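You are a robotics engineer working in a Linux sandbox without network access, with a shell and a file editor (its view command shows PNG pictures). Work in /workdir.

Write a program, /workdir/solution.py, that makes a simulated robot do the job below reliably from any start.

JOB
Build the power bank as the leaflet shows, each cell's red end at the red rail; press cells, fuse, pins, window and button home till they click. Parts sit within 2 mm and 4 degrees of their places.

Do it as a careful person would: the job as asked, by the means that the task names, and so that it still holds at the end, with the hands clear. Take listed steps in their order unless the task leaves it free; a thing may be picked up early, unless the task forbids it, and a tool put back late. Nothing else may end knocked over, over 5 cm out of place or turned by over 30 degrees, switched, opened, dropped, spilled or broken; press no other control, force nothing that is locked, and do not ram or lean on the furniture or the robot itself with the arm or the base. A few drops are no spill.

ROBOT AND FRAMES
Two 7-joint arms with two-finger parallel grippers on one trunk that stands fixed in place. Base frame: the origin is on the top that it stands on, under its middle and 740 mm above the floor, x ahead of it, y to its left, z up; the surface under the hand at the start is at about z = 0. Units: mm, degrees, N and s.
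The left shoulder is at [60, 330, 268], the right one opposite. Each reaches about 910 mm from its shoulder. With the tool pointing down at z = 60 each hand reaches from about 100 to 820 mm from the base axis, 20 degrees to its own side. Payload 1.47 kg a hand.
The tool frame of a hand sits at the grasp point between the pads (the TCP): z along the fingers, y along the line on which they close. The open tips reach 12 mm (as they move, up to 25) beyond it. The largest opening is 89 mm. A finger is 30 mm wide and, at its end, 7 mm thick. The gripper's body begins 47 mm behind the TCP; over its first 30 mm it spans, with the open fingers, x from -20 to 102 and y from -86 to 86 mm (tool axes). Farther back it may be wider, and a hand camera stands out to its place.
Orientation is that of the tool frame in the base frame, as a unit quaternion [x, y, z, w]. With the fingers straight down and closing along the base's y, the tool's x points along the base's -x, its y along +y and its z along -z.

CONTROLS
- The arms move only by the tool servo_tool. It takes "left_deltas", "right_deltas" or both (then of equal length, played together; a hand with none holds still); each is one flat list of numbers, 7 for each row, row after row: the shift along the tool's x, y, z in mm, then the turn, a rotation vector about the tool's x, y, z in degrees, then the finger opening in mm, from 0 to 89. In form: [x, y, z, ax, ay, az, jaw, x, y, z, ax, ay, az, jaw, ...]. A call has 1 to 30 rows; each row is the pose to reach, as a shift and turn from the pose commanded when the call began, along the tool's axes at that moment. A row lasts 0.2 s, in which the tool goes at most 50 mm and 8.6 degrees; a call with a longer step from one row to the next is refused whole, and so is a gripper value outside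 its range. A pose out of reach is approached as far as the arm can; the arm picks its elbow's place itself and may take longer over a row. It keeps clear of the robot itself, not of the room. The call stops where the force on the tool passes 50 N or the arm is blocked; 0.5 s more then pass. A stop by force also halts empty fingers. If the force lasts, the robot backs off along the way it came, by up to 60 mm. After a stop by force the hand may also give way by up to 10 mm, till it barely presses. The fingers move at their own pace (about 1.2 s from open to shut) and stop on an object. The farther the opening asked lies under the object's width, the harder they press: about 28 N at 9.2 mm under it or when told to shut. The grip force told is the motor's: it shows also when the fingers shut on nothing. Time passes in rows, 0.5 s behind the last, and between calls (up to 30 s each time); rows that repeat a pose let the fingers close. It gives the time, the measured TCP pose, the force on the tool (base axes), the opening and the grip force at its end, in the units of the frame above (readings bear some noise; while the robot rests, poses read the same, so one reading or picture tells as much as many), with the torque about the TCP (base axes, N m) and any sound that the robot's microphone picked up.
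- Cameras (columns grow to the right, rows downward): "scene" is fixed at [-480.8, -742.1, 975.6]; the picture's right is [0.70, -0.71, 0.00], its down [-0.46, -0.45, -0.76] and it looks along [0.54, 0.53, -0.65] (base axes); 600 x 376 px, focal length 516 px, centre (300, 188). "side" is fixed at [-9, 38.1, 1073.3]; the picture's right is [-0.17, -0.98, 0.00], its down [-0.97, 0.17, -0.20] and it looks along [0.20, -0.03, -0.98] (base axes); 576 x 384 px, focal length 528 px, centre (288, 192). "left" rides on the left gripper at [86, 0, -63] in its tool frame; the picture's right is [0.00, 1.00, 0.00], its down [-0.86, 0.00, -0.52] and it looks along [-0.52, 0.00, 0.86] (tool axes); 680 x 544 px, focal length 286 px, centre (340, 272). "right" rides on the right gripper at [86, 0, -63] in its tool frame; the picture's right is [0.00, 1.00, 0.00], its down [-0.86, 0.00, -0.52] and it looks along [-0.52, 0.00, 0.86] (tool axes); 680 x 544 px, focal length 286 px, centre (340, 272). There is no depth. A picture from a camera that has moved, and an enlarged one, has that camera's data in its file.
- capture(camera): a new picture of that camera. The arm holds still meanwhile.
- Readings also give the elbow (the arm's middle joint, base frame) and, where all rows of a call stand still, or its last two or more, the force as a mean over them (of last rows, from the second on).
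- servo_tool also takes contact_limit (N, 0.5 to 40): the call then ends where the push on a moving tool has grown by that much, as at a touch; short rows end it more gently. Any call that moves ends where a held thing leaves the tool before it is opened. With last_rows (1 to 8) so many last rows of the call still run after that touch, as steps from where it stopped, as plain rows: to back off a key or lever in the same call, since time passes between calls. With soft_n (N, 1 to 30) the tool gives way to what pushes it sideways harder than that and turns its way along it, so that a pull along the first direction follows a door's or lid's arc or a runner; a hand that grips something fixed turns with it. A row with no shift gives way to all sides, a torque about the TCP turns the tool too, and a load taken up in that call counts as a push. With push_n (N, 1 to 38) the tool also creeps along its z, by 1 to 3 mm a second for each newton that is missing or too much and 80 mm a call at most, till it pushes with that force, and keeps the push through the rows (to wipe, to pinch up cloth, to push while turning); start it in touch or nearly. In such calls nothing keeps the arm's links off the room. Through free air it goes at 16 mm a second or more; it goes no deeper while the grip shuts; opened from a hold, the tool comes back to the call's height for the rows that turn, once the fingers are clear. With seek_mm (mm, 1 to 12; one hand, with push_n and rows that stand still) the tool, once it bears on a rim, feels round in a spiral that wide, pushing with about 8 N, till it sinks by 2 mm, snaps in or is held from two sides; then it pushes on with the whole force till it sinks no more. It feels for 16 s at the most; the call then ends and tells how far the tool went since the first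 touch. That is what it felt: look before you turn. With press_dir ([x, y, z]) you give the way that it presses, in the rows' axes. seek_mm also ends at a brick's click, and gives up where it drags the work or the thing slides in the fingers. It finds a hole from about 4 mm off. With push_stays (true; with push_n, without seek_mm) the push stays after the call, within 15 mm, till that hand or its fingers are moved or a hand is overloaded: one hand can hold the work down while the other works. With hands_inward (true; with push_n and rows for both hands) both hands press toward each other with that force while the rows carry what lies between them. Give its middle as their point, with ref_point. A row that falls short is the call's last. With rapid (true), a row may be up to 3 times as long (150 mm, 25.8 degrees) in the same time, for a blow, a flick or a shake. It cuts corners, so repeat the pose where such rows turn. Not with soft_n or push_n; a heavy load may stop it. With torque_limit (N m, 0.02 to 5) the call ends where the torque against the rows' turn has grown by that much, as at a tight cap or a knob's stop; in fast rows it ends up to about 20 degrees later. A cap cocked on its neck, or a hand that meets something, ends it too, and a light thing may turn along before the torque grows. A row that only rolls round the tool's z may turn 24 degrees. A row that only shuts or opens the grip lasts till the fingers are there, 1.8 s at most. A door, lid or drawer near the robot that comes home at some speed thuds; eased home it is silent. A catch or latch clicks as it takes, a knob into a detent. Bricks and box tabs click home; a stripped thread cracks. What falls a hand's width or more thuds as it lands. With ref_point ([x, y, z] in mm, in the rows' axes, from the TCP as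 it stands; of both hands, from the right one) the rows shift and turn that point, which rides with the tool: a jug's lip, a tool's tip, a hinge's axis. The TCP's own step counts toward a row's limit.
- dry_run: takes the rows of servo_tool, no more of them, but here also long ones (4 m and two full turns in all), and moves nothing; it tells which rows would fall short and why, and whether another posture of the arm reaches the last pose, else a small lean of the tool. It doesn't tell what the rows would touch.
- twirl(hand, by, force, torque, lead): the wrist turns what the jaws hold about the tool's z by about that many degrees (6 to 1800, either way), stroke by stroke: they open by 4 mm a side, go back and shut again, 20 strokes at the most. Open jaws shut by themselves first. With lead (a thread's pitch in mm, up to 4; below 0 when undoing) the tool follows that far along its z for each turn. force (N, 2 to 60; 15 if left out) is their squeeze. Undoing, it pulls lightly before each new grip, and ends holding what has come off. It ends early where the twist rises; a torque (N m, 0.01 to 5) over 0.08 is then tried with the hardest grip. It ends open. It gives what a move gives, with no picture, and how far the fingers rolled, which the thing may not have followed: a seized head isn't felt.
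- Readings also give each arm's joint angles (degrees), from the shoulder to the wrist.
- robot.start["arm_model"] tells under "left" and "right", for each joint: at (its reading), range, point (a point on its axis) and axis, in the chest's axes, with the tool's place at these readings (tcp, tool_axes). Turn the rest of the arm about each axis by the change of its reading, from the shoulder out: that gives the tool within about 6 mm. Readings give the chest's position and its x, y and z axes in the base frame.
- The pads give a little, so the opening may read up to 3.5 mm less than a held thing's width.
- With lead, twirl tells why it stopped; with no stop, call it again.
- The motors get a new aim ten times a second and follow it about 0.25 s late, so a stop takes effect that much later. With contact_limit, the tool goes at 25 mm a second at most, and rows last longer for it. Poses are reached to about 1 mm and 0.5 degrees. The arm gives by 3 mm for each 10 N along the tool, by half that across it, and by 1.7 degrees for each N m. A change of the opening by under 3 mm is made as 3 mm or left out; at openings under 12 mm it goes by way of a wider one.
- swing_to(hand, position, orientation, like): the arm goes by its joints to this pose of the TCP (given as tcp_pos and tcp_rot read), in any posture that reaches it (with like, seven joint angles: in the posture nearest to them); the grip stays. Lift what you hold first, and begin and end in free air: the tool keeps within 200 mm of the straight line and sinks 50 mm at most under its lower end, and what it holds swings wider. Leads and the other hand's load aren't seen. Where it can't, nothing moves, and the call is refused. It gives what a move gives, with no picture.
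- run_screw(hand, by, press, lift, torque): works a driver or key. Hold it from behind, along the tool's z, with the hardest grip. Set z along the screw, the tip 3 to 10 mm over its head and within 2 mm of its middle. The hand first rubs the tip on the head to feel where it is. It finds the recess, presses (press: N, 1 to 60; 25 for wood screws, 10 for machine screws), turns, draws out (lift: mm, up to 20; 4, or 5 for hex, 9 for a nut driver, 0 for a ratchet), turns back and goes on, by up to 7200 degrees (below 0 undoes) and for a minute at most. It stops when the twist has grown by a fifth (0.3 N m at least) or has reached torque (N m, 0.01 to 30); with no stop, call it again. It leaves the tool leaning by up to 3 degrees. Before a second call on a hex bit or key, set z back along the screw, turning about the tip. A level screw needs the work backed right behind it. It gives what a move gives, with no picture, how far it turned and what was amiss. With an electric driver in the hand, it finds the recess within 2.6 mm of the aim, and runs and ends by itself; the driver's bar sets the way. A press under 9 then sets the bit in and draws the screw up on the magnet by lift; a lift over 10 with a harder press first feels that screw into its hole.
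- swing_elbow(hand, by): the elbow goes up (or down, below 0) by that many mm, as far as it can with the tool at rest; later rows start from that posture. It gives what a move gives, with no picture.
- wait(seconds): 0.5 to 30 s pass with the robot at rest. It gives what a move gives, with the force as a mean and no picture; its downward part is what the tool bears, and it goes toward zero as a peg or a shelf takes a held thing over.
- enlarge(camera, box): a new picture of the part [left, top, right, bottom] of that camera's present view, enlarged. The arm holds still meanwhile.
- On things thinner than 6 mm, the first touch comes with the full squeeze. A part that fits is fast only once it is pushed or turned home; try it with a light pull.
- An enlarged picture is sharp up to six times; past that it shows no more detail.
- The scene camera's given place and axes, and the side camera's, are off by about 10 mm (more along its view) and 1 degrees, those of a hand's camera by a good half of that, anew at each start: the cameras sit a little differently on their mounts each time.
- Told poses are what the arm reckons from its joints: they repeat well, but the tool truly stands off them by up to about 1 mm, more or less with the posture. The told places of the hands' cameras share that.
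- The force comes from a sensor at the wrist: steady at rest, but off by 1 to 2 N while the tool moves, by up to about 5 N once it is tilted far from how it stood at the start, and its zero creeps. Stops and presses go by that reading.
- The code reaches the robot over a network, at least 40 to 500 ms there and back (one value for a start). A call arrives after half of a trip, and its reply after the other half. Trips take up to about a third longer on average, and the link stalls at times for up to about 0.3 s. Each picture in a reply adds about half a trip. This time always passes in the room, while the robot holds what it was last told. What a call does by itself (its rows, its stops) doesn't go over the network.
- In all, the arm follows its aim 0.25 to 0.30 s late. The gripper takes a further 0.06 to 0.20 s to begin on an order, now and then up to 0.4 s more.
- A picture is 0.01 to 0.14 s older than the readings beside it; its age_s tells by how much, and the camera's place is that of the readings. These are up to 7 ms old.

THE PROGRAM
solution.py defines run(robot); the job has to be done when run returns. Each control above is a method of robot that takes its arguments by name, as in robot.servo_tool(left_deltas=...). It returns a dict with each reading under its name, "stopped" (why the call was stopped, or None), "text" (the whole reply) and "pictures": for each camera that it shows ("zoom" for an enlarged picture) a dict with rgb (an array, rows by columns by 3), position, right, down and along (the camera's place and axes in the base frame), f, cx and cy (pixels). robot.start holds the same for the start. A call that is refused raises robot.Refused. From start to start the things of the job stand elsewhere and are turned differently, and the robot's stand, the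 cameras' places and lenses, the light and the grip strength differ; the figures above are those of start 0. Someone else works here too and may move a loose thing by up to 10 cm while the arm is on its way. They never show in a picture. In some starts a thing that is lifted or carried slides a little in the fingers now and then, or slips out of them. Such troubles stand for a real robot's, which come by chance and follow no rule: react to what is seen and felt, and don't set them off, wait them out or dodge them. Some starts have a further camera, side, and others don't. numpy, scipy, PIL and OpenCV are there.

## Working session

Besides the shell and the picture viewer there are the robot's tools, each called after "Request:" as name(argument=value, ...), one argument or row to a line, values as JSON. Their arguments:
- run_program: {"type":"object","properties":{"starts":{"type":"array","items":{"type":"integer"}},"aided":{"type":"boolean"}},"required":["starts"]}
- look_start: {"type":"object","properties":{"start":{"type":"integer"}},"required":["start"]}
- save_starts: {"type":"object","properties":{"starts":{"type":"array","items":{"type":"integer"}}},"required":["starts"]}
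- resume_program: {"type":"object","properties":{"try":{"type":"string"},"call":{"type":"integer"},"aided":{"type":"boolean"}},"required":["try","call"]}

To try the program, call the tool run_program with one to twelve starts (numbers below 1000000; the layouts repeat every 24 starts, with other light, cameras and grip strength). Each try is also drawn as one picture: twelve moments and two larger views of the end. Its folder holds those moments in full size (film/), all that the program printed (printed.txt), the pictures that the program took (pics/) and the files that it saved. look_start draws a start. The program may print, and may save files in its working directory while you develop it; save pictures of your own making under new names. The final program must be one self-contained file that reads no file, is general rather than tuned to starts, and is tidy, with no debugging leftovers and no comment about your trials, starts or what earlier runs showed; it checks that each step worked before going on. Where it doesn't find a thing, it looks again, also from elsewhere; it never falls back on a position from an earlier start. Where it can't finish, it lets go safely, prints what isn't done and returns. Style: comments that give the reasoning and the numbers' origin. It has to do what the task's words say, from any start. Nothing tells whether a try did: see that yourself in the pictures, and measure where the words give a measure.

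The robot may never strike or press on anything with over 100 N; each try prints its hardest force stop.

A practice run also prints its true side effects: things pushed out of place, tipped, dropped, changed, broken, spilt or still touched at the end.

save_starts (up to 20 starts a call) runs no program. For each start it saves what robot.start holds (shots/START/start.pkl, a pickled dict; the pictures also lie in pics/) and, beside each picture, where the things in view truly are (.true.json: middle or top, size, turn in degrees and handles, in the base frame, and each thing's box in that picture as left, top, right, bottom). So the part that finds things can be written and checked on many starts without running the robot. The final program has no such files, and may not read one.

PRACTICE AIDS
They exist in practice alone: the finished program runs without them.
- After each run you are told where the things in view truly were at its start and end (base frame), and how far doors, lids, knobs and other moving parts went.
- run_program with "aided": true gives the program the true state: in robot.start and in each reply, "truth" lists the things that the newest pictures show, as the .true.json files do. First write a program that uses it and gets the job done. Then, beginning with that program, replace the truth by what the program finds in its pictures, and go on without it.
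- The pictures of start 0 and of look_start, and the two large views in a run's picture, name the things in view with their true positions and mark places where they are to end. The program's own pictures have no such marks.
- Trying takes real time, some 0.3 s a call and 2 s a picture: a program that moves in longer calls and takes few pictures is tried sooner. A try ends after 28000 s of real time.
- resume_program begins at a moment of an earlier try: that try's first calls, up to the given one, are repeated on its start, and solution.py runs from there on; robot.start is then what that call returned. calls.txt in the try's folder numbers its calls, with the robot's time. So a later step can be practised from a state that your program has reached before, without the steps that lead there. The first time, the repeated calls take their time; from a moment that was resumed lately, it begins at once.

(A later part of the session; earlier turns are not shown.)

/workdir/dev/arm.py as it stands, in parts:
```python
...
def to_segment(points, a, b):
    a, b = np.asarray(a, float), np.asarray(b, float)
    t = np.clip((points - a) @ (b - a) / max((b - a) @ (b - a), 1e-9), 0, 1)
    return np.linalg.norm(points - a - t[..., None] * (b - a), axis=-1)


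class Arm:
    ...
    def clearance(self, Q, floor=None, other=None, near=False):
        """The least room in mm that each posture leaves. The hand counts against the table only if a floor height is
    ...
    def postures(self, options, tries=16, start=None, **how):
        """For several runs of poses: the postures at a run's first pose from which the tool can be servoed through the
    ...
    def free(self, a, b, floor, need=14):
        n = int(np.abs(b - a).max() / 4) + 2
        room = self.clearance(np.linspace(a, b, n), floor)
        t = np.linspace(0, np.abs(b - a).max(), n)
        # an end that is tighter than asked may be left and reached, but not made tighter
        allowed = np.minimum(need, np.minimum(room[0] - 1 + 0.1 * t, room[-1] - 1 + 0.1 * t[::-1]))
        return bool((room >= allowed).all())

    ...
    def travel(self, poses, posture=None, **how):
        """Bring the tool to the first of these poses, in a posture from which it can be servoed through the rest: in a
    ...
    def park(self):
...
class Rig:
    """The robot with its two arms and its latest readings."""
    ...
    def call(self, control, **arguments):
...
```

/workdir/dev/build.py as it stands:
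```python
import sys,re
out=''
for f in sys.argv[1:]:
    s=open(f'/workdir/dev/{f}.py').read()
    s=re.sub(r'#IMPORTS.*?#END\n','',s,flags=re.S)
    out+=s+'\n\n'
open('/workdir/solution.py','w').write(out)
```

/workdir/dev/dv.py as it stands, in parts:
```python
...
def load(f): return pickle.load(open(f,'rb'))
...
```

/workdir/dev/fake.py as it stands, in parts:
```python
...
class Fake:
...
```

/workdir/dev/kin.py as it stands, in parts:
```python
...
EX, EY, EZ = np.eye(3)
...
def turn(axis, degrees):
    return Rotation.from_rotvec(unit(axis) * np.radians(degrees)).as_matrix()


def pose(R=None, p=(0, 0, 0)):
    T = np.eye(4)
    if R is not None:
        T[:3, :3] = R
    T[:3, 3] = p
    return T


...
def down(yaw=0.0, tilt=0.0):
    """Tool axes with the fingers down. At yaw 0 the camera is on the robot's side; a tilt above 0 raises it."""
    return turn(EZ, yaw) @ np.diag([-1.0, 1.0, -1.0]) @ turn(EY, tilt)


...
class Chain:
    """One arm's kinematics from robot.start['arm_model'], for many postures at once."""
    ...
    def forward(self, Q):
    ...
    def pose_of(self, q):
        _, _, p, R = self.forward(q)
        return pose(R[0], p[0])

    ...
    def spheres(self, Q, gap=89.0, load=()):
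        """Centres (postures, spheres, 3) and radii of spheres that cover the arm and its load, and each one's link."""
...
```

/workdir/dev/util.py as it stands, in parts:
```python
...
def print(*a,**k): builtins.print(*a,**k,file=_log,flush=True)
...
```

View /tmp/a.png

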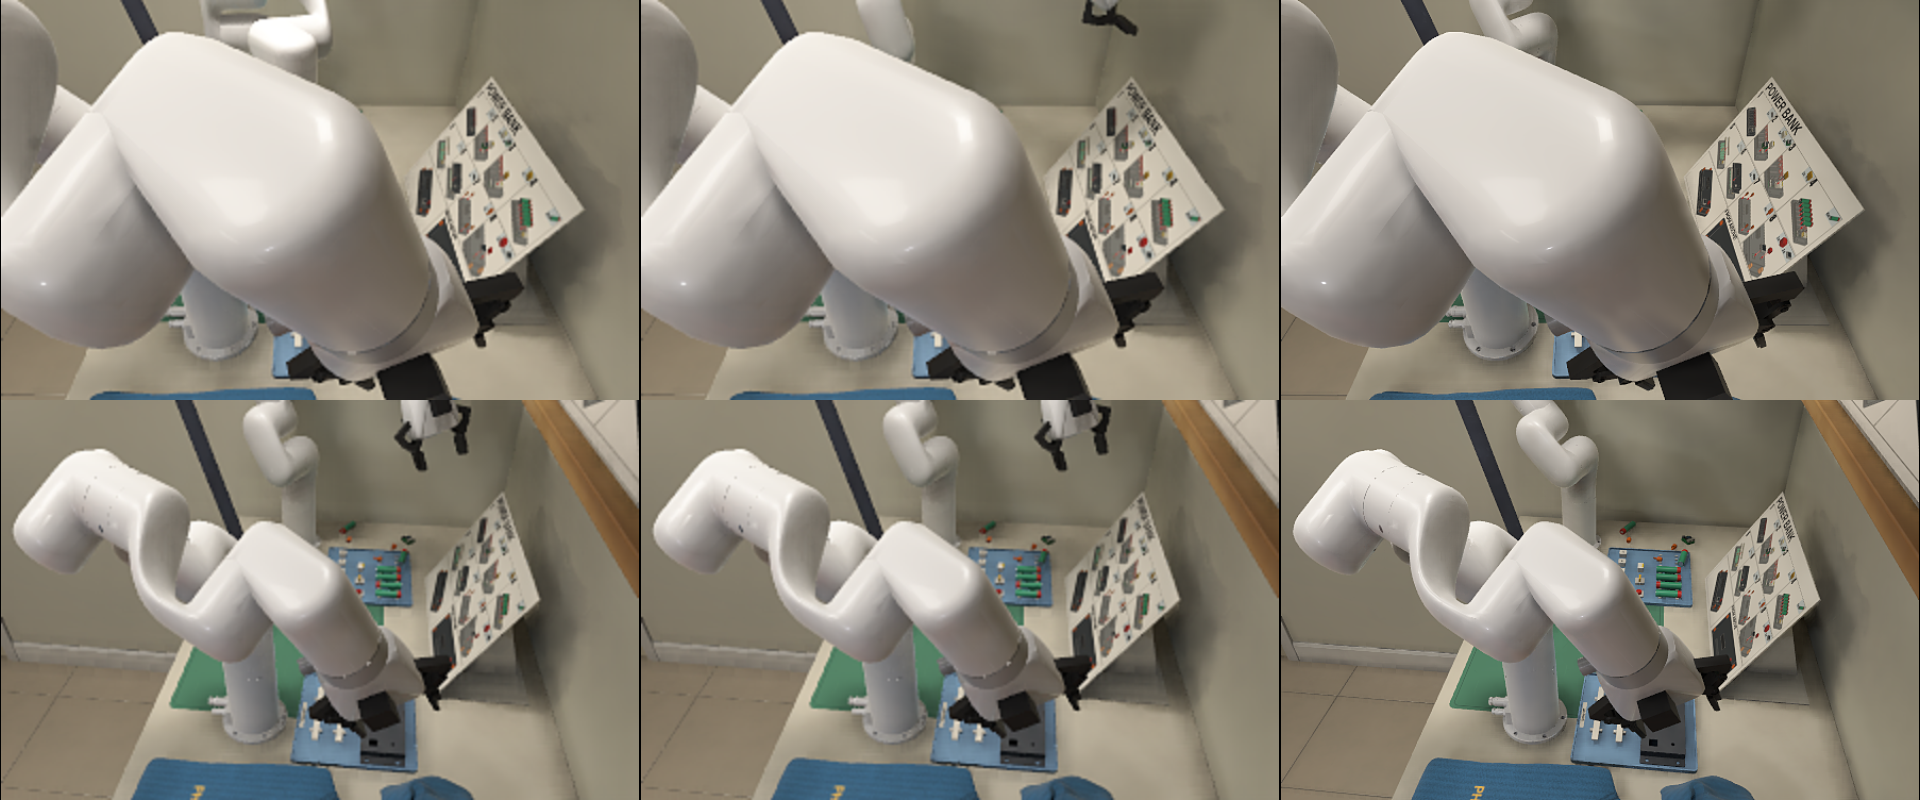

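```bash
cd /workdir/dev; python3 - <<'EOF'
from fake import *
rig=Rig(Fake(2)); a=rig.left; rig.right.park()
for q in [np.add((0,-68,8,158,0,15,150),(37.4,36.4,2,-18.1,49.5,-52.9,-66)),np.add((0,-68,8,158,0,15,150),(17.5,23.2,-2.9,-21.9,76.7,-24.9,-75.4)),np.add((-5,-76,10,128,0,48,150),(19.7,30,-1.8,3.9,39.3,-21.3,-37.6)),np.add((21,-52,18,113,57,-16,75),(19.4,13.5,3.9,-12.3,37,-30.9,-51.1)),(0,-68,8,158,0,15,150),(26.5,-26.9,2.3,125.1,1.3,81.7,-151.6)]:
    q=np.array(q,float); C,r,l=a.chain.spheres(q); i=np.argsort(-(C[0,:,1]+r))[:3]; print(q,a.clearance(q),l[i],C[0,i,1]+r[i],a.chain.pose_of(q)[:3,3])
EOF
sed -n 1,3p ../runs/013_start5/calls.txt; ls ../runs/013_start5 | grep -v -e png -e pkl
```

```text
[ 37.4 -31.6  10.  139.9  49.5 -37.9  84. ] [-22.] [3 2 3] [496.6 470.2 468.8] [450.7 114.4 605.7]
[ 17.5 -44.8   5.1 136.1  76.7  -9.9  74.6] [-24.] [3 3 3] [505.3 493.7 479.3] [472.4 270.4 610.2]
[ 14.7 -46.    8.2 131.9  39.3  26.7 112.4] [-24.] [3 3 3] [496.  484.3 469.9] [432.4 126.9 589.6]
[ 40.4 -38.5  21.9 100.7  94.  -46.9  23.9] [-8.2] [3 2 3] [500.2 495.2 489.7] [282.6 172.2 827.7]
[  0. -68.   8. 158.   0.  15. 150.] [35.2] [3 3 3] [456.8 450.5 444. ] [407.2 280.3 510.4]
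[  26.5  -26.9    2.3  125.1    1.3   81.7 -151.6] [1.5] [3 3 3] [490.5 475.4 457.5] [356.2 161.5 334.3]
1 3.5 s swing_to
2 5.0 s swing_to
3 6.1 s swing_to
calls.txt
film
log.txt
pics
printed.txt
solution.py
```

```bash
cd /workdir; cat > dev/x1.py <<'EOF'
def run(robot):
    rig=Rig(robot); L,R=rig.left,rig.right
    L.travel([pose(down(0,0),(350,330,330))]); out=[]
    def test(a,q):
        T=a.chain.pose_of(q); before=a.q
        try: r=rig.call('swing_to',hand=a.name,position=T[:3,3].tolist(),orientation=Rotation.from_matrix(T[:3,:3]).as_quat().tolist(),like=q.tolist())
        except Failed as e: print(q,'REFUSED',str(e)[:200]); return
        a.aim=a.T; out.append((a.name,before,q,a.q,r['stopped'])); pickle.dump(out,open('drift.pkl','wb'))
    rng=np.random.default_rng(1)
    for a,N in ((R,130),(L,50)):
        n=0
        if a is L: R.park()
        for q in a.known[rng.permutation(len(a.known))]:
            q=q.copy(); q[6]=rng.uniform(-165,165)
            if a.clearance(q,floor=110)[0]>(30 if a is R else 50) and a.free(a.q,q,80,25):
                _,_,p,_=a.chain.forward(np.linspace(a.q,q,20))
                if to_segment(p,p[0],p[-1]).max()<120 and p[:,2].min()>min(p[0,2],p[-1,2])-30 and np.abs(q-a.q)[:6].max()<90:
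                    test(a,q); n+=1
                    if n%10==0: test(a,a.q)
            if n==N: break
EOF
python3 dev/build.py kin vis arm util x1
```

```text
(no output)
```

Request:
run_program(
  starts=[2],
)

```text
start 2: the program ran to its end; ended at 664 s after 197 calls; force stops 0; side effects: none; picture: runs/014_start2/film.png
truly, at the start (base frame, mm): power bank case middle [213.0, -70.0, 13.0], turned -90.0 degrees; socket board middle [193.0, 397.0, 8.0], turned -101.0 degrees; torch module middle [238.0, 350.0, 8.0], turned 31.0 degrees; cell pad middle [236.0, -306.0, 14.0], turned -89.0 degrees; cell pad middle [191.0, -307.0, 14.0], turned -89.0 degrees; power bank lid middle [318.0, -304.0, 18.0], turned -89.0 degrees; flat fuse middle [292.0, -56.0, 3.0], turned -19.0 degrees; round cell middle [335.0, 386.0, 9.0], turned 168.0 degrees; round cell middle [313.0, 239.0, 14.0], turned 90.0 degrees; round cell middle [313.0, 203.0, 14.0], turned -90.0 degrees; round cell middle [313.0, 167.0, 14.0], turned -90.0 degrees; round cell middle [313.0, 131.0, 14.0], turned 90.0 degrees; round cell middle [313.0, 95.0, 14.0], turned -90.0 degrees; corner pin middle [216.0, 305.0, 11.0], turned -89.0 degrees; corner pin middle [187.0, 275.0, 18.0], turned -125.0 degrees; corner pin middle [180.0, 295.0, 11.0], turned 131.0 degrees
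truly, at the end (base frame, mm): power bank case middle [213.0, -70.0, 13.0], turned -90.0 degrees; socket board middle [193.0, 397.0, 8.0], turned -101.0 degrees; torch module middle [238.0, 350.0, 8.0], turned 31.0 degrees; cell pad middle [236.0, -306.0, 14.0], turned -89.0 degrees; cell pad middle [191.0, -307.0, 14.0], turned -89.0 degrees; power bank lid middle [318.0, -304.0, 18.0], turned -89.0 degrees; flat fuse middle [292.0, -56.0, 3.0], turned -19.0 degrees; round cell middle [335.0, 386.0, 9.0], turned 168.0 degrees; round cell middle [313.0, 239.0, 14.0], turned 90.0 degrees; round cell middle [313.0, 203.0, 14.0], turned -90.0 degrees; round cell middle [313.0, 167.0, 14.0], turned -90.0 degrees; round cell middle [313.0, 131.0, 14.0], turned 90.0 degrees; round cell middle [313.0, 95.0, 14.0], turned -90.0 degrees; corner pin middle [216.0, 305.0, 11.0], turned -89.0 degrees; corner pin middle [187.0, 275.0, 18.0], turned -125.0 degrees; corner pin middle [180.0, 295.0, 11.0], turned 131.0 degrees
```

```bash
cd /workdir/dev; cat ../runs/014_start2/log.txt | cut -c1-200 | head -5; cat > drift.py <<'EOF'
from fake import *
D=pickle.load(open('../runs/014_start2/drift.pkl','rb')); st=Fake(2).start; ch={h:Chain(st,h) for h in('left','right')}
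def null(c,q):
    P,A,p,R=c.forward(q); J=np.vstack([np.cross(A[0],p[0]-P[0]).T/1000,A[0].T]); n=np.linalg.svd(J)[2][-1]; return n*np.sign(n[2]),P[0],A[0]
rows=[]
for h,b,q,r,stop in D:
    if stop: print('stop',h,q,r,stop[:70]); continue
    n,P,A=null(ch[h],q); rows.append((h,b,q,r,n,n@(r-q),P,A))
s=np.array([r[5] for r in rows]); print(len(s),np.percentile(np.abs(s),[25,50,75,90,97,100]))
np.set_printoptions(formatter={'float':lambda v:'%5.0f'%v})
for i in np.argsort(-np.abs(s))[:14]: h,b,q,r,n,_,P,A=rows[i]; print(h[0],q,r-q,'from',b-q)
np.set_printoptions(formatter=None,precision=3)
ok=np.abs(s)<15
def reg(name,F):
    F=np.array(F); c=np.linalg.lstsq(F[ok],s[ok],rcond=None)[0]; print(name,c,'res',np.std((s-F@c)[ok]),'of',np.std(s[ok]))
reg('lin',[np.r_[r[4]*r[2]/100,r[4]] for r in rows])
reg('from',[np.r_[r[4]@(r[1]-r[2])/100] for r in rows])
def elb(r):
    h,b,q,_,n,_,P,A=r; v=(np.cross(A[:3],P[3]-P[:3])*n[:3,None]).sum(0)/300; return v*(1,ch[h].side,1)
reg('elbow',[elb(r) for r in rows])
reg('all',[np.r_[r[4]*r[2]/100,r[4],r[4]*(r[2]/100)**3,elb(r),r[4]@(r[1]-r[2])/100] for r in rows])
EOF
python3 drift.py
```

```text
193 [ 1.1  2.9  6.5  8.4 14.3 79.9]
r [  -63   108   145   133   -57   126   -72] [  -44   -40   -12     6    25   -40   -33] from [   52   -16   -18   -20    -8   -30   105]
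l [   79    71   -44    20    10    63  -136] [   -3    -1    19    -0   -19     0     3] from [   -9   -19    35    21   -23    46   252]
r [ -100    -0   165   109   -37    86   107] [   17     0   -17    -0     0     0    -0] from [    4    53   -43    34   -31    13  -228]
l [ -111     5   160   119   -13    85    51] [   15     1   -14    -0    -1     0     1] from [   20   -45   -67   -25    80    35    80]
l [   31    -2    11   132    37    52  -110] [   14    -0   -14     0    -0    -0     0] from [   44    16   -33   -41   -46    33    69]
r [  -49   103   130   140   -92    97  -112] [   -8   -10    -4     0     6   -12    -0] from [    2   -16    30    28    27   -10     4]
r [   52    -1    -8   128    24    78  -115] [    9    -0    -9     0    -0    -0     0] from [   42    -4   -19    -2     8    -3   -46]
r [   60    -0   -24   114    32    78   -16] [   -8    -0     8     0    -0    -0     0] from [    2   -29    14    35   -86    -5  -117]
r [  165   -51   -53   147   -36   108    62] [   -6     6     4     1     2    -4    -5] from [  -88   -23     4    19   -46   -13   -90]
r [ -105    19   157   125    13    89   100] [    8     2    -7     0    -2    -1     2] from [   22   -58   -47   -41    28    15  -102]
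l [   74    53     4    28    -4    88    76] [    2    -2    -8     4     7    -2    -2] from [  -17   -48    -6    71     4     8  -201]
r [   11    -1    20   121    -3    84   -21] [   -7    -0     7    -0     0     0     0] from [   -3    27    57   -27   -22    20    71]
r [  118   -45   -68   131   -24   103   102] [   -4     6     2     0     3    -2    -5] from [  -48    20    62     1    28   -21  -151]
r [ -147    54   165   171     0    44   -43] [    4     1    -5     0    -6     0     4] from [   18   -31    -4   -22     8   -31   119]
lin [ -4.985  -5.049  -4.248 -22.01   -3.437  -7.277  -4.464  -2.222   1.081  -2.167  13.365   0.223   3.4     1.733] res 3.0013064469579085 of 4.692001964625967
from [3.764] res 4.064131626591471 of 4.692001964625967
elbow [-1.961  2.094  8.528] res 4.227984447200211 of 4.692001964625967
all [ -3.634 -19.324  -2.667  54.558  -4.495 -30.73   -0.799  -1.106   2.004  -1.115 -14.675   1.002  22.302   1.864  -0.668  -0.417  -0.938 -17.379  -5.812   9.515  -1.633  -0.776  -0.271 -10.945
   1.192] res 2.8600605538824033 of 4.692001964625967
```

```bash
cd /workdir/dev; cat > park.py <<'EOF'
from fake import *
f=Fake(2); rig=Rig(f); L,R=rig.arms; R.park(); R.jaw=30; L.jaw=30
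targets=[(x,y) for x in (135,180,240) for y in (200,270,340,410)]; sets=[]
for xy in targets:
    lean=lambda t: turn(np.cross(EZ,np.r_[xy,0]-(60,-330,0)),-t)
    c,r,Q=R.postures([[pose(lean(t)@down(yaw),(*xy,25))] for yaw in range(0,360,60) for t in (0,15,30)],other=False); sets.append((c,r,Q))
print([len(set(r)) for c,r,Q in sets])
res=[]
for p in [(x,y,z) for x in (250,350,450,520) for y in (300,380,430) for z in (250,380,480)]:
  for t in (0,-30,-60):
    c,r,Q=L.postures([[pose(down(0,t),p)]],other=False,floor=60)
    for ci,q in list(zip(c,Q))[:1]:
        if ci>60: continue
        n=[len(set(r[R.clearance(Q2,other=q)>15])) if len(r) else 0 for _,r,Q2 in sets]; res.append((sum(np.minimum(n,6)),p,t,int(ci),n,q))
for r in sorted(res,key=lambda r:-r[0])[:8]: print(r)
EOF
python3 park.py
```

```text
[18, 18, 18, 10, 18, 18, 18, 10, 18, 18, 18, 10]
(np.int64(46), (450, 380, 250), 0, 55, [11, 1, 0, 0, 17, 10, 1, 2, 17, 17, 15, 10], array([  84.3,   56.7, -116.6,  125.1,   48.4,   89.5,  131.3]))
(np.int64(46), (520, 380, 250), 0, 54, [6, 1, 0, 0, 12, 6, 1, 2, 16, 16, 15, 10], array([  71.4,   55. , -106.1,  111.4,   51.9,   90.1,  134.9]))
(np.int64(41), (450, 380, 250), -30, 36, [6, 0, 0, 0, 12, 5, 0, 0, 18, 18, 11, 10], array([-26. , -37. ,  17.6, 155.5,  28.4,  32.9, 150.7]))
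(np.int64(41), (450, 380, 380), -60, 42, [6, 0, 0, 0, 12, 5, 0, 0, 18, 18, 16, 10], array([-21.7, -54.5,  15. , 159.5,  55.8,  20.8, 130.4]))
(np.int64(41), (520, 300, 480), -60, 45, [6, 0, 0, 0, 12, 5, 0, 0, 18, 18, 11, 10], array([-25.6, -42.6,  25.2, 138. ,  36.4,  23.6, 157.6]))
(np.int64(41), (520, 380, 480), -60, 35, [6, 0, 0, 0, 12, 5, 0, 0, 18, 18, 11, 10], array([-26.1, -39.2,  15.5, 136.9,  42. ,  25.8, 142.6]))
(np.int64(34), (450, 300, 380), -60, 48, [6, 0, 0, 0, 12, 0, 0, 0, 18, 18, 11, 4], array([-29.9, -63.8,  34.8, 158.5,  66. ,  27.5, 139.3]))
(np.int64(34), (520, 380, 380), -60, 48, [6, 0, 0, 0, 12, 0, 0, 0, 18, 18, 11, 4], array([-28.7, -37.1,  24.3, 147.2,  71. ,  15.5, 118. ]))
```

```bash
cd /workdir; ls; ls dev; wc -l dev/*.py; cat dev/kin.py
```

```text
dev
pics
runs
shots
solution.py
start0
truth.py
arm.py
ba.py
ba2.py
base.py
build.py
case1.pkl
col.py
drift.py
dry.py
dv.py
fake.py
fing1.pkl
geo.py
joint1.pkl
kin.py
m_case.py
m_fing.py
m_joint.py
meas.py
mont.py
ov.py
park.py
util.py
vis.py
x1.py
  289 dev/arm.py
   45 dev/ba.py
   24 dev/ba2.py
   37 dev/base.py
    7 dev/build.py
   31 dev/col.py
   21 dev/drift.py
    5 dev/dry.py
   21 dev/dv.py
   23 dev/fake.py
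   11 dev/geo.py
  158 dev/kin.py
   24 dev/m_case.py
   42 dev/m_fing.py
   19 dev/m_joint.py
   56 dev/meas.py
   12 dev/mont.py
   38 dev/ov.py
   15 dev/park.py
   21 dev/util.py
  264 dev/vis.py
   20 dev/x1.py
 1183 total
import numpy as np
import cv2
from scipy.spatial.transform import Rotation

EX, EY, EZ = np.eye(3)


def unit(v):
    v = np.asarray(v, float)
    return v / np.maximum(np.linalg.norm(v, axis=-1, keepdims=True), 1e-12)


def turn(axis, degrees):
    return Rotation.from_rotvec(unit(axis) * np.radians(degrees)).as_matrix()


def pose(R=None, p=(0, 0, 0)):
    T = np.eye(4)
    if R is not None:
        T[:3, :3] = R
    T[:3, 3] = p
    return T


def shift(x=0.0, y=0.0, z=0.0):
    return pose(None, (x, y, z))


def spin(axis, degrees):
    return pose(turn(axis, degrees))


def inv(T):
    return pose(T[:3, :3].T, -T[:3, :3].T @ T[:3, 3])


def apply(T, points):
    return np.asarray(points, float) @ T[:3, :3].T + T[:3, 3]


def frame(x, z, p=(0, 0, 0)):
    """The pose with that z axis and an x axis as near to x as can be."""
    z = unit(z)
    y = unit(np.cross(z, x))
    return pose(np.column_stack([np.cross(y, z), y, z]), p)


def down(yaw=0.0, tilt=0.0):
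    """Tool axes with the fingers down. At yaw 0 the camera is on the robot's side; a tilt above 0 raises it."""
    return turn(EZ, yaw) @ np.diag([-1.0, 1.0, -1.0]) @ turn(EY, tilt)


def between(A, B, share):
    """The pose that far along the straight way from A to B."""
    twist = Rotation.from_matrix(A[:3, :3].T @ B[:3, :3]).as_rotvec()
    return pose(A[:3, :3] @ Rotation.from_rotvec(twist * share).as_matrix(), A[:3, 3] + (B[:3, 3] - A[:3, 3]) * share)


def distance(A, B):
    return float(np.linalg.norm(A[:3, 3] - B[:3, 3]))


def angle_between(Ra, Rb):
    return np.degrees(np.arccos(np.clip((np.trace(Ra[:3, :3].T @ Rb[:3, :3]) - 1) / 2, -1, 1)))


class Chain:
    """One arm's kinematics from robot.start['arm_model'], for many postures at once."""

    def __init__(self, start, name):
        model = start['arm_model'][name]
        chest = np.array(start['chest position'], float)
        self.side = 1.0 if name == 'left' else -1.0
        self.at = np.array(model['at'], float)
        self.low, self.high = np.array(model['range'], float).T
        self.points = np.array(model['point'], float) + chest
        self.axes = unit(model['axis'])
        self.tcp = np.array(model['tcp'], float) + chest
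        self.tool = Rotation.from_matrix(np.array(model['tool_axes'], float).T).as_matrix()
        self.skew = np.array([np.cross(np.eye(3), a) for a in self.axes])

    def forward(self, Q):
        Q = np.atleast_2d(Q)
        angle = np.radians(Q - self.at)
        R = np.tile(np.eye(3), (len(Q), 1, 1))
        t = np.zeros((len(Q), 3))
        P, A = np.empty((2, len(Q), 7, 3))
        for i in range(7):
            P[:, i], A[:, i] = R @ self.points[i] + t, R @ self.axes[i]
            K, a = self.skew[i], angle[:, i, None, None]
            R = R @ (np.eye(3) + np.sin(a) * K + (1 - np.cos(a)) * (K @ K))
            t = P[:, i] - R @ self.points[i]
        return P, A, R @ self.tcp + t, R @ self.tool

    def pose_of(self, q):
        _, _, p, R = self.forward(q)
        return pose(R[0], p[0])

    def solve(self, T, seeds, rounds=40, margin=4.0):
        """Damped least squares from each seed; returns the postures and which of them reach T (one pose or one each)."""
        Q = np.array(np.atleast_2d(seeds), float)
        T = np.broadcast_to(T, (len(Q), 4, 4))
        for _ in range(rounds):
            P, A, p, R = self.forward(Q)
            twist = Rotation.from_matrix(T[:, :3, :3] @ R.transpose(0, 2, 1)).as_rotvec()
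            error = np.hstack([T[:, :3, 3] - p, 200 * twist])       # 200 mm weigh as much as a radian
            size = np.linalg.norm(error, axis=1)
            if size.max() < 0.3:
                break
            J = np.concatenate([np.cross(A, p[:, None] - P), 200 * A], axis=2).transpose(0, 2, 1)
            for _ in range(2):                                      # a joint at its limit is left out
                step = (J.transpose(0, 2, 1) @ np.linalg.solve(J @ J.transpose(0, 2, 1) + 60 * np.eye(6), error[..., None]))[..., 0]
                held = ((Q <= self.low + margin) & (step < 0)) | ((Q >= self.high - margin) & (step > 0))
                if not held.any():
                    break
                J = J * ~held[:, None, :]
            step = np.degrees(step)
            step *= np.minimum(1, 25 / np.maximum(np.abs(step).max(axis=1, keepdims=True), 1e-9))
            Q = np.clip(Q + step, self.low + margin, self.high - margin)
        return Q, size < 1.0

    def spheres(self, Q, gap=89.0, load=()):
        """Centres (postures, spheres, 3) and radii of spheres that cover the arm and its load, and each one's link."""
        P, A, p, R = self.forward(Q)
        shoulder, elbow, wrist, flange = P[:, 1], P[:, 3], P[:, 4], P[:, 6]
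        up = unit(P[:, 2] - shoulder)
        fore = A[:, 4] * np.sign(np.sum(A[:, 4] * (wrist - elbow), axis=1, keepdims=True))
        knee = wrist - 342.5 * fore
        s2, s4, s6 = -self.side * A[:, 1], self.side * A[:, 3], self.side * A[:, 5]
        x, y, z = R[:, :, 0], R[:, :, 1], R[:, :, 2]
        wide = 22 + gap / 2
        links = [(0, shoulder * (1, 1, 0.1), shoulder, 52, 6),
                 (1, shoulder + 50 * s2, shoulder + 100 * s2, 50, 2),
                 (1, shoulder + 100 * s2 + 45 * up, shoulder + 90 * s2 + 100 * up, 52, 2),
                 (2, shoulder + 45 * s2 + 130 * up, shoulder + 160 * up, 48, 2),
                 (2, shoulder + 210 * up, P[:, 2], 47, 3),
                 (3, elbow, elbow + 90 * s4, 45, 3),
                 (3, (elbow + knee) / 2 + 90 * s4 + 25 * fore, knee + 85 * s4 + 85 * fore, 45, 3),
                 (4, knee + 40 * s4 + 105 * fore, knee + 115 * fore, 46, 2),
                 (4, knee + 150 * fore, knee + 190 * fore, 44, 2),
                 (5, wrist + 45 * s6 - 115 * fore, wrist + 85 * s6 - 60 * fore, 32, 2),
                 (5, wrist + 75 * s6, wrist - 10 * s6, 43, 3),
                 (6, (wrist + flange) / 2 - 50 * z, flange - 125 * z, 44, 2),
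                 (6, flange - 85 * z, flange, 43, 3),
                 (7, p - 115 * z, p - 90 * z, 42, 2),
                 (7, p - 100 * z - 35 * x, p - 100 * z + 55 * x, 24, 2),
                 (7, p - 63 * z + 86 * x, p - 63 * z + 86 * x, 24, 1),
                 (7, p - 55 * z - wide * y, p - 55 * z + wide * y, 24, 3),
                 (8, p - 20 * z - (wide - 10) * y, p - 20 * z + (wide - 10) * y, 22, 2),
                 (8, p + 8 * z - (wide - 18) * y, p + 8 * z + (wide - 18) * y, 17, 2)]
        links += [(8, p + R @ centre, p + R @ centre, radius, 1) for centre, radius in load]
        centres, radii, link = [], [], []
        for k, a, b, r, n in links:
            for t in np.linspace(0, 1, n):
                centres.append(a + (b - a) * t)
                radii.append(r)
                link.append(k)
        return np.stack(centres, axis=1), np.array(radii, float), np.array(link)
```

```bash
cd /workdir; cat dev/vis.py
```

```text
#IMPORTS
from kin import *
#END
from scipy.spatial import ConvexHull


class Solid:
    """A convex piece of a thing, with its colour. Only pieces with a colour lend their outline to a fit."""

    def __init__(self, points, colour=None, weight=1.0):
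        hull = ConvexHull(points)
        self.points, self.colour, self.weight = hull.points[hull.vertices], colour, weight
        _, first, face = np.unique(np.round(hull.equations, 4) + 0.0, axis=0, return_index=True, return_inverse=True)
        self.planes, face = hull.equations[first], face.ravel()
        edges = [(*np.delete(hull.simplices[i], k), face[i], face[j]) for i, around in enumerate(hull.neighbors)
                 for k, j in enumerate(around) if face[i] < face[j]]
        edges = np.array(edges)
        self.ends, self.sides = hull.points[edges[:, :2]], edges[:, 2:]
        self.middle = (self.points.min(0) + self.points.max(0)) / 2
        self.radius = np.linalg.norm(self.points - self.middle, axis=1).max()

    def outline(self, eye, spacing):
        """Points on the outline as seen from the eye, and the edges' directions there."""
        facing = self.planes[:, :3] @ eye + self.planes[:, 3] > 0
        ends = self.ends[facing[self.sides[:, 0]] != facing[self.sides[:, 1]]]
        way = ends[:, 1] - ends[:, 0]
        reach = np.cumsum(np.linalg.norm(way, axis=1))
        if not len(reach):
            return np.empty((2, 0, 3))
        n = int(np.clip(reach[-1] / spacing, 12, 160))
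        at = (np.arange(n) + 0.5) * reach[-1] / n
        k = np.searchsorted(reach, at)
        along = unit(way[k])
        return ends[k, 1] - along * (reach[k] - at)[:, None], along

    def entry(self, eye, rays):
        """How far along each ray (in its lengths) it enters this piece; inf where it passes by."""
        t = np.full(len(rays), np.inf)
        offset = self.middle - eye
        near = offset @ offset - (rays @ offset) ** 2 / np.einsum('ij,ij->i', rays, rays) < self.radius ** 2
        if near.any():
            rate = rays[near] @ self.planes[:, :3].T
            at = -(self.planes[:, :3] @ eye + self.planes[:, 3]) / np.where(np.abs(rate) < 1e-9, 1e-9, rate)
            enter, leave = np.where(rate < 0, at, 0).max(axis=1), np.where(rate >= 0, at, np.inf).min(axis=1)
            t[near] = np.where(enter < leave, enter, np.inf)
        return t


def box(x, y, z, colour=None, bevel=0.0, corner=0.0, weight=1.0):
    """A box between these bounds; bevel cuts all its edges, corner rounds the upright ones."""
    middle, half = np.mean([x, y, z], axis=1), np.abs(np.diff([x, y, z])[:, 0]) / 2
    signs = np.array([(a, b, c) for a in (-1, 1) for b in (-1, 1) for c in (-1, 1)])
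    if corner:
        cuts = [(corner - (corner - b) * np.cos(a), corner - (corner - b) * np.sin(a), bevel - b)
                for a in np.linspace(0, np.pi / 2, 4) for b in {0.0, bevel}]
    else:
        cuts = bevel * (1 - np.eye(3))
    return Solid(np.vstack([middle + signs * (half - cut) for cut in cuts]), colour, weight)


def rod(radius, z, colour=None, bevel=0.0, at=(0, 0), weight=1.0):
    """An upright cylinder."""
    a = np.arange(24) * np.pi / 12
    ring = np.column_stack([np.cos(a), np.sin(a)]) * 1.004          # the polygon's mean radius is then the circle's
    levels = {(radius - bevel, z[0]), (radius, z[0] + bevel), (radius, z[1] - bevel), (radius - bevel, z[1])}
    return Solid(np.vstack([np.column_stack([at + r * ring, np.full(24, h)]) for r, h in levels]), colour, weight)


def band(value, low, high, soft):
    return np.clip(np.minimum(value - low, high - value) / soft + 0.5, 0, 1)


# Hue (degrees), saturation and brightness of each colour; the bounds lie midway between the things' own colours.
COLOURS = {'red': ((-20, 13), (0.5, 2), (0.1, 2)), 'orange': ((14, 32), (0.52, 2), (0.12, 2)),
           'yellow': ((34, 64), (0.5, 2), (0.2, 2)), 'green': ((138, 175), (0.46, 2), (0.12, 2)),
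           'pcb': ((95, 165), (0.33, 2), (0.06, 0.5)), 'blue': ((188, 228), (0.16, 2), (0.22, 2)),
           'white': ((-99, 400), (-1, 0.27), (0.36, 2)), 'grey': ((-99, 400), (-1, 0.22), (-1, 0.52)),
           'black': ((-99, 400), (-1, 2), (-1, 0.24)), 'metal': ((-99, 400), (-1, 0.25), (0.25, 2))}


class Picture:
    """A picture with the true pose of its camera (x right, y down, z along the view) and what hides things in it."""

    def __init__(self, shot, camera, screens=()):
        self.rgb = shot['rgb']
        self.f, self.centre = shot['f'], np.array([shot['cx'], shot['cy']]) - 0.5     # pixel (0, 0) has its middle at 0.5
        self.T, self.screens = camera, list(screens)
        self.size = np.array(self.rgb.shape[1::-1])
        # the square root evens out the edges in the shade and those in the light
        self.smooth = cv2.GaussianBlur(np.sqrt(self.rgb.astype(np.float32) / 255 + 0.01), (0, 0), 0.7)
        self.hsv = cv2.cvtColor(cv2.GaussianBlur(self.rgb.astype(np.float32) / 255, (0, 0), 0.6), cv2.COLOR_RGB2HSV)
        self.hsv[..., 0] -= 360 * (self.hsv[..., 0] > 330)
        self.maps = {}

    def like(self, colour):
        """How like that colour each pixel is, from 0 to 1."""
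        if colour not in self.maps:
            bounds = zip(cv2.split(self.hsv), COLOURS[colour], (5, 0.1, 0.1))
            self.maps[colour] = np.prod([band(v, *b, soft) for v, b, soft in bounds], axis=0, dtype=np.float32)
        return self.maps[colour]

    @property
    def eye(self):
        return self.T[:3, 3]

    def project(self, points):
        c = apply(inv(self.T), points)
        return self.centre + self.f * c[..., :2] / np.maximum(c[..., 2:], 1.0)

    def rays(self, pixels):
        d = (np.asarray(pixels, float) - self.centre) / self.f
        return np.concatenate([d, np.ones(d.shape[:-1] + (1,))], axis=-1) @ self.T[:3, :3].T

    def on_level(self, pixels, z):
        d = self.rays(pixels)
        return self.eye + d * ((z - self.eye[2]) / np.minimum(d[..., 2], -1e-6))[..., None]

    def inside(self, pixels, margin=0.0):
        return np.all((pixels >= margin) & (pixels <= self.size - 1 - margin), axis=-1)

    def scale(self, point):
        """Pixels for a mm at this point."""
        return self.f / max(apply(inv(self.T), point)[2], 1.0)


def sample(image, pixels):
    pixels = pixels.astype(np.float32)
    return cv2.remap(image, pixels[..., 0], pixels[..., 1], cv2.INTER_LINEAR, borderMode=cv2.BORDER_REPLICATE)


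def depth_to(things, eye, rays):
    """How far along each ray the nearest of these (solids, pose) lies."""
    t = np.full(len(rays), np.inf)
    for solids, T in things:
        local_eye, local = apply(inv(T), eye), rays @ T[:3, :3]
        for solid in solids:
            t = np.minimum(t, solid.entry(local_eye, local))
    return t


def visible_outline(pic, solids, T, spacing, screens=()):
    """The outline points of a thing at pose T that the picture can show: their places, pixels, outward normals, pieces."""
    eye = apply(inv(T), pic.eye)
    found = [(*s.outline(eye, spacing), k) for k, s in enumerate(solids) if s.colour]
    points, along = (np.vstack([f[i] for f in found]) for i in (0, 1))
    piece = np.concatenate([np.full(len(f[0]), f[2]) for f in found])
    outward = unit(np.cross(along, points - eye))
    outward *= np.sign(np.einsum('ij,ij->i', outward, points - np.array([s.middle for s in solids])[piece]))[:, None]
    world = apply(T, points)
    pixels = pic.project(world)
    normals = pic.project(apply(T, points + 0.1 * along)) - pixels
    normals = unit(normals[:, ::-1] * (1, -1))
    normals *= np.sign(np.einsum('ij,ij->i', normals, pic.project(apply(T, points + 0.1 * outward)) - pixels))[:, None]
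    seen = pic.inside(pixels, 3)
    # a ray that passes just outside the outline must get that far; other things must leave room to both sides
    rays = apply(T, points + 0.15 * outward)[seen] - pic.eye
    reach = 1 - 0.6 / np.linalg.norm(rays, axis=1)
    clear = depth_to([(solids, T)], pic.eye, rays) > reach
    others = [*pic.screens, *screens]
    if others:
        for side in (-0.7, 0.7):
            rays = apply(T, points + side * outward)[seen] - pic.eye
            clear &= depth_to(others, pic.eye, rays) > 1 - 1.5 / np.linalg.norm(rays, axis=1)
    seen[seen] = clear
    return world[seen], pixels[seen], normals[seen], piece[seen]


def find_edges(pic, pixels, normals, reach, inner=None):
    """The best edge along each normal within reach pixels: its offset and its strength.
    inner(pixels) tells how like the piece's own colour the picture is there."""
    n = int(np.ceil(reach)) + 3
    t = np.arange(-n, n + 1.0)
    line = pixels[:, None] + t[None, :, None] * normals[:, None]
    sideways = normals[:, None, ::-1] * (1, -1)
    profile = sum(sample(pic.smooth, line + k * sideways) for k in (-1.2, 0, 1.2)) / 3
    step = np.zeros(line.shape[:2])
    step[:, 1:-1] = np.linalg.norm(profile[:, 2:] - profile[:, :-2], axis=2)
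    merit = np.minimum(step, 0.12) + 0.15 * step
    if inner is not None:
        like = np.pad(inner(line), ((0, 0), (4, 4)), mode='edge')
        before = sum(like[:, k:k + len(t)] for k in (0, 1, 2)) / 3
        after = sum(like[:, k:k + len(t)] for k in (6, 7, 8)) / 3
        merit = merit * (0.1 + before) * (1.3 - after)
    merit *= np.exp(-0.5 * (t / reach) ** 2)
    merit[:, 1:-1] *= (step[:, 1:-1] >= step[:, 2:]) & (step[:, 1:-1] >= step[:, :-2])
    best = np.argmax(merit[:, 2:-2], axis=1) + 2
    rows = np.arange(len(best))
    a, b, c = (step[rows, best + k] for k in (-1, 0, 1))
    offset = t[best] + np.clip(0.5 * (a - c) / np.minimum(a - 2 * b + c, -1e-6), -0.5, 0.5)
    return offset, np.where(merit[rows, best] > 0, b, 0.0)


def moved(T, change):
    """The pose T shifted by change[:3] and turned about its own origin by the rotation vector change[3:], in base axes."""
    return pose(Rotation.from_rotvec(change[3:]).as_matrix() @ T[:3, :3], T[:3, 3] + change[:3])


def edge_rows(pic, world, normals, origin):
    """How each outline point moves along its normal, in pixels, as the thing shifts and turns about the origin."""
    c = apply(inv(pic.T), world)
    g = np.column_stack([normals, -np.einsum('ij,ij->i', normals, c[:, :2]) / c[:, 2]]) * pic.f / c[:, 2:]
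    g = g @ pic.T[:3, :3].T
    return np.hstack([g, np.cross(world - origin, g)])


def edge_terms(pic, solids, T, reach, screens=()):
    """Edges near the thing's outline (reach in mm): their rows and offsets in mm, their weights and their pieces."""
    scale = pic.scale(T[:3, 3])
    world, pixels, normals, piece = visible_outline(pic, solids, T, max(0.7, 2.5 / scale), screens)
    offset, strength = np.zeros((2, len(piece)))
    colours = np.array([s.colour or '' for s in solids])[piece]
    for colour in set(colours):
        these = colours == colour
        inner = (lambda line: sample(pic.like(colour), line)) if colour in COLOURS else None
        offset[these], strength[these] = find_edges(pic, pixels[these], normals[these], max(reach * scale, 1.5), inner)
    weight = np.array([s.weight for s in solids])[piece] * np.clip((strength - 0.015) / 0.06, 0, 1)
    return edge_rows(pic, world, normals, T[:3, 3]) / scale, offset / scale, weight, piece


def stiffness(shifts, turns, axes=np.eye(3)):
    """The information in knowing a pose to within these mm and degrees, along these axes."""
    A = np.kron(np.eye(2), axes[:3, :3])
    return A @ np.diag(1 / np.r_[np.broadcast_to(shifts, 3), np.radians(np.broadcast_to(turns, 3))] ** 2) @ A.T


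def offset_of(T, start):
    return np.r_[T[:3, 3] - start[:3, 3], Rotation.from_matrix(T[:3, :3] @ start[:3, :3].T).as_rotvec()]


VIEW_ERROR = stiffness(0.3, 0.05)                                   # how well the arm knows where its camera is


def solve_edges(terms, prior, drift, slack, tolerance):
    """One robust step for the unknowns and for each view's own error. terms: for each view its rows for the unknowns,
    its rows for its own error, offsets and weights. drift: how far the unknowns are from their prior's middle."""
    step, own = np.zeros(len(prior)), np.zeros_like(slack)
    for width in (2 * tolerance, tolerance, tolerance):
        H, g, kept = prior.copy(), -prior @ drift, []
        for (A, B, offset, weight), before, now in zip(terms, slack, own):
            w = weight / (1 + ((offset - A @ step - B @ now) / width) ** 2) ** 2 / 0.5 ** 2     # 0.5 mm: neighbours err alike
            Aw, Bw = A.T * w, B.T * w
            spread = np.linalg.inv(Bw @ B + VIEW_ERROR)
            pull, link = Bw @ offset - VIEW_ERROR @ before, Aw @ B
            H += Aw @ A - link @ spread @ link.T
            g += Aw @ offset - link @ spread @ pull
            kept.append((spread, pull, link))
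        step = np.linalg.solve(H, g)
        own = np.array([spread @ (pull - link.T @ step) for spread, pull, link in kept])
    return step, own


def fit(solids, T, pics, prior, reaches=(3, 2, 1.2, 0.8, 0.8), screens=(), middle=None):
    """The pose near T at which the thing's outline lies on edges in all the pictures, and the share of it that does."""
    middle = T if middle is None else middle
    slack = np.zeros((len(pics), 6))
    for reach in reaches:
        found = [edge_terms(pic, solids, moved(T, d), reach, screens) for pic, d in zip(pics, slack)]
        step, own = solve_edges([(A, A, offset, w) for A, offset, w, _ in found], prior, offset_of(T, middle), slack, reach / 2)
        T, slack = moved(T, step), slack + own
    hits, count = 0.0, 1e-9
    for pic, (A, offset, w, piece), d in zip(pics, found, own):
        hits += np.sum(w * (np.abs(offset - A @ (step + d)) < 0.25 + 0.6 / pic.scale(T[:3, 3])))
        count += sum(solids[k].weight for k in piece)
    return T, hits / count
```

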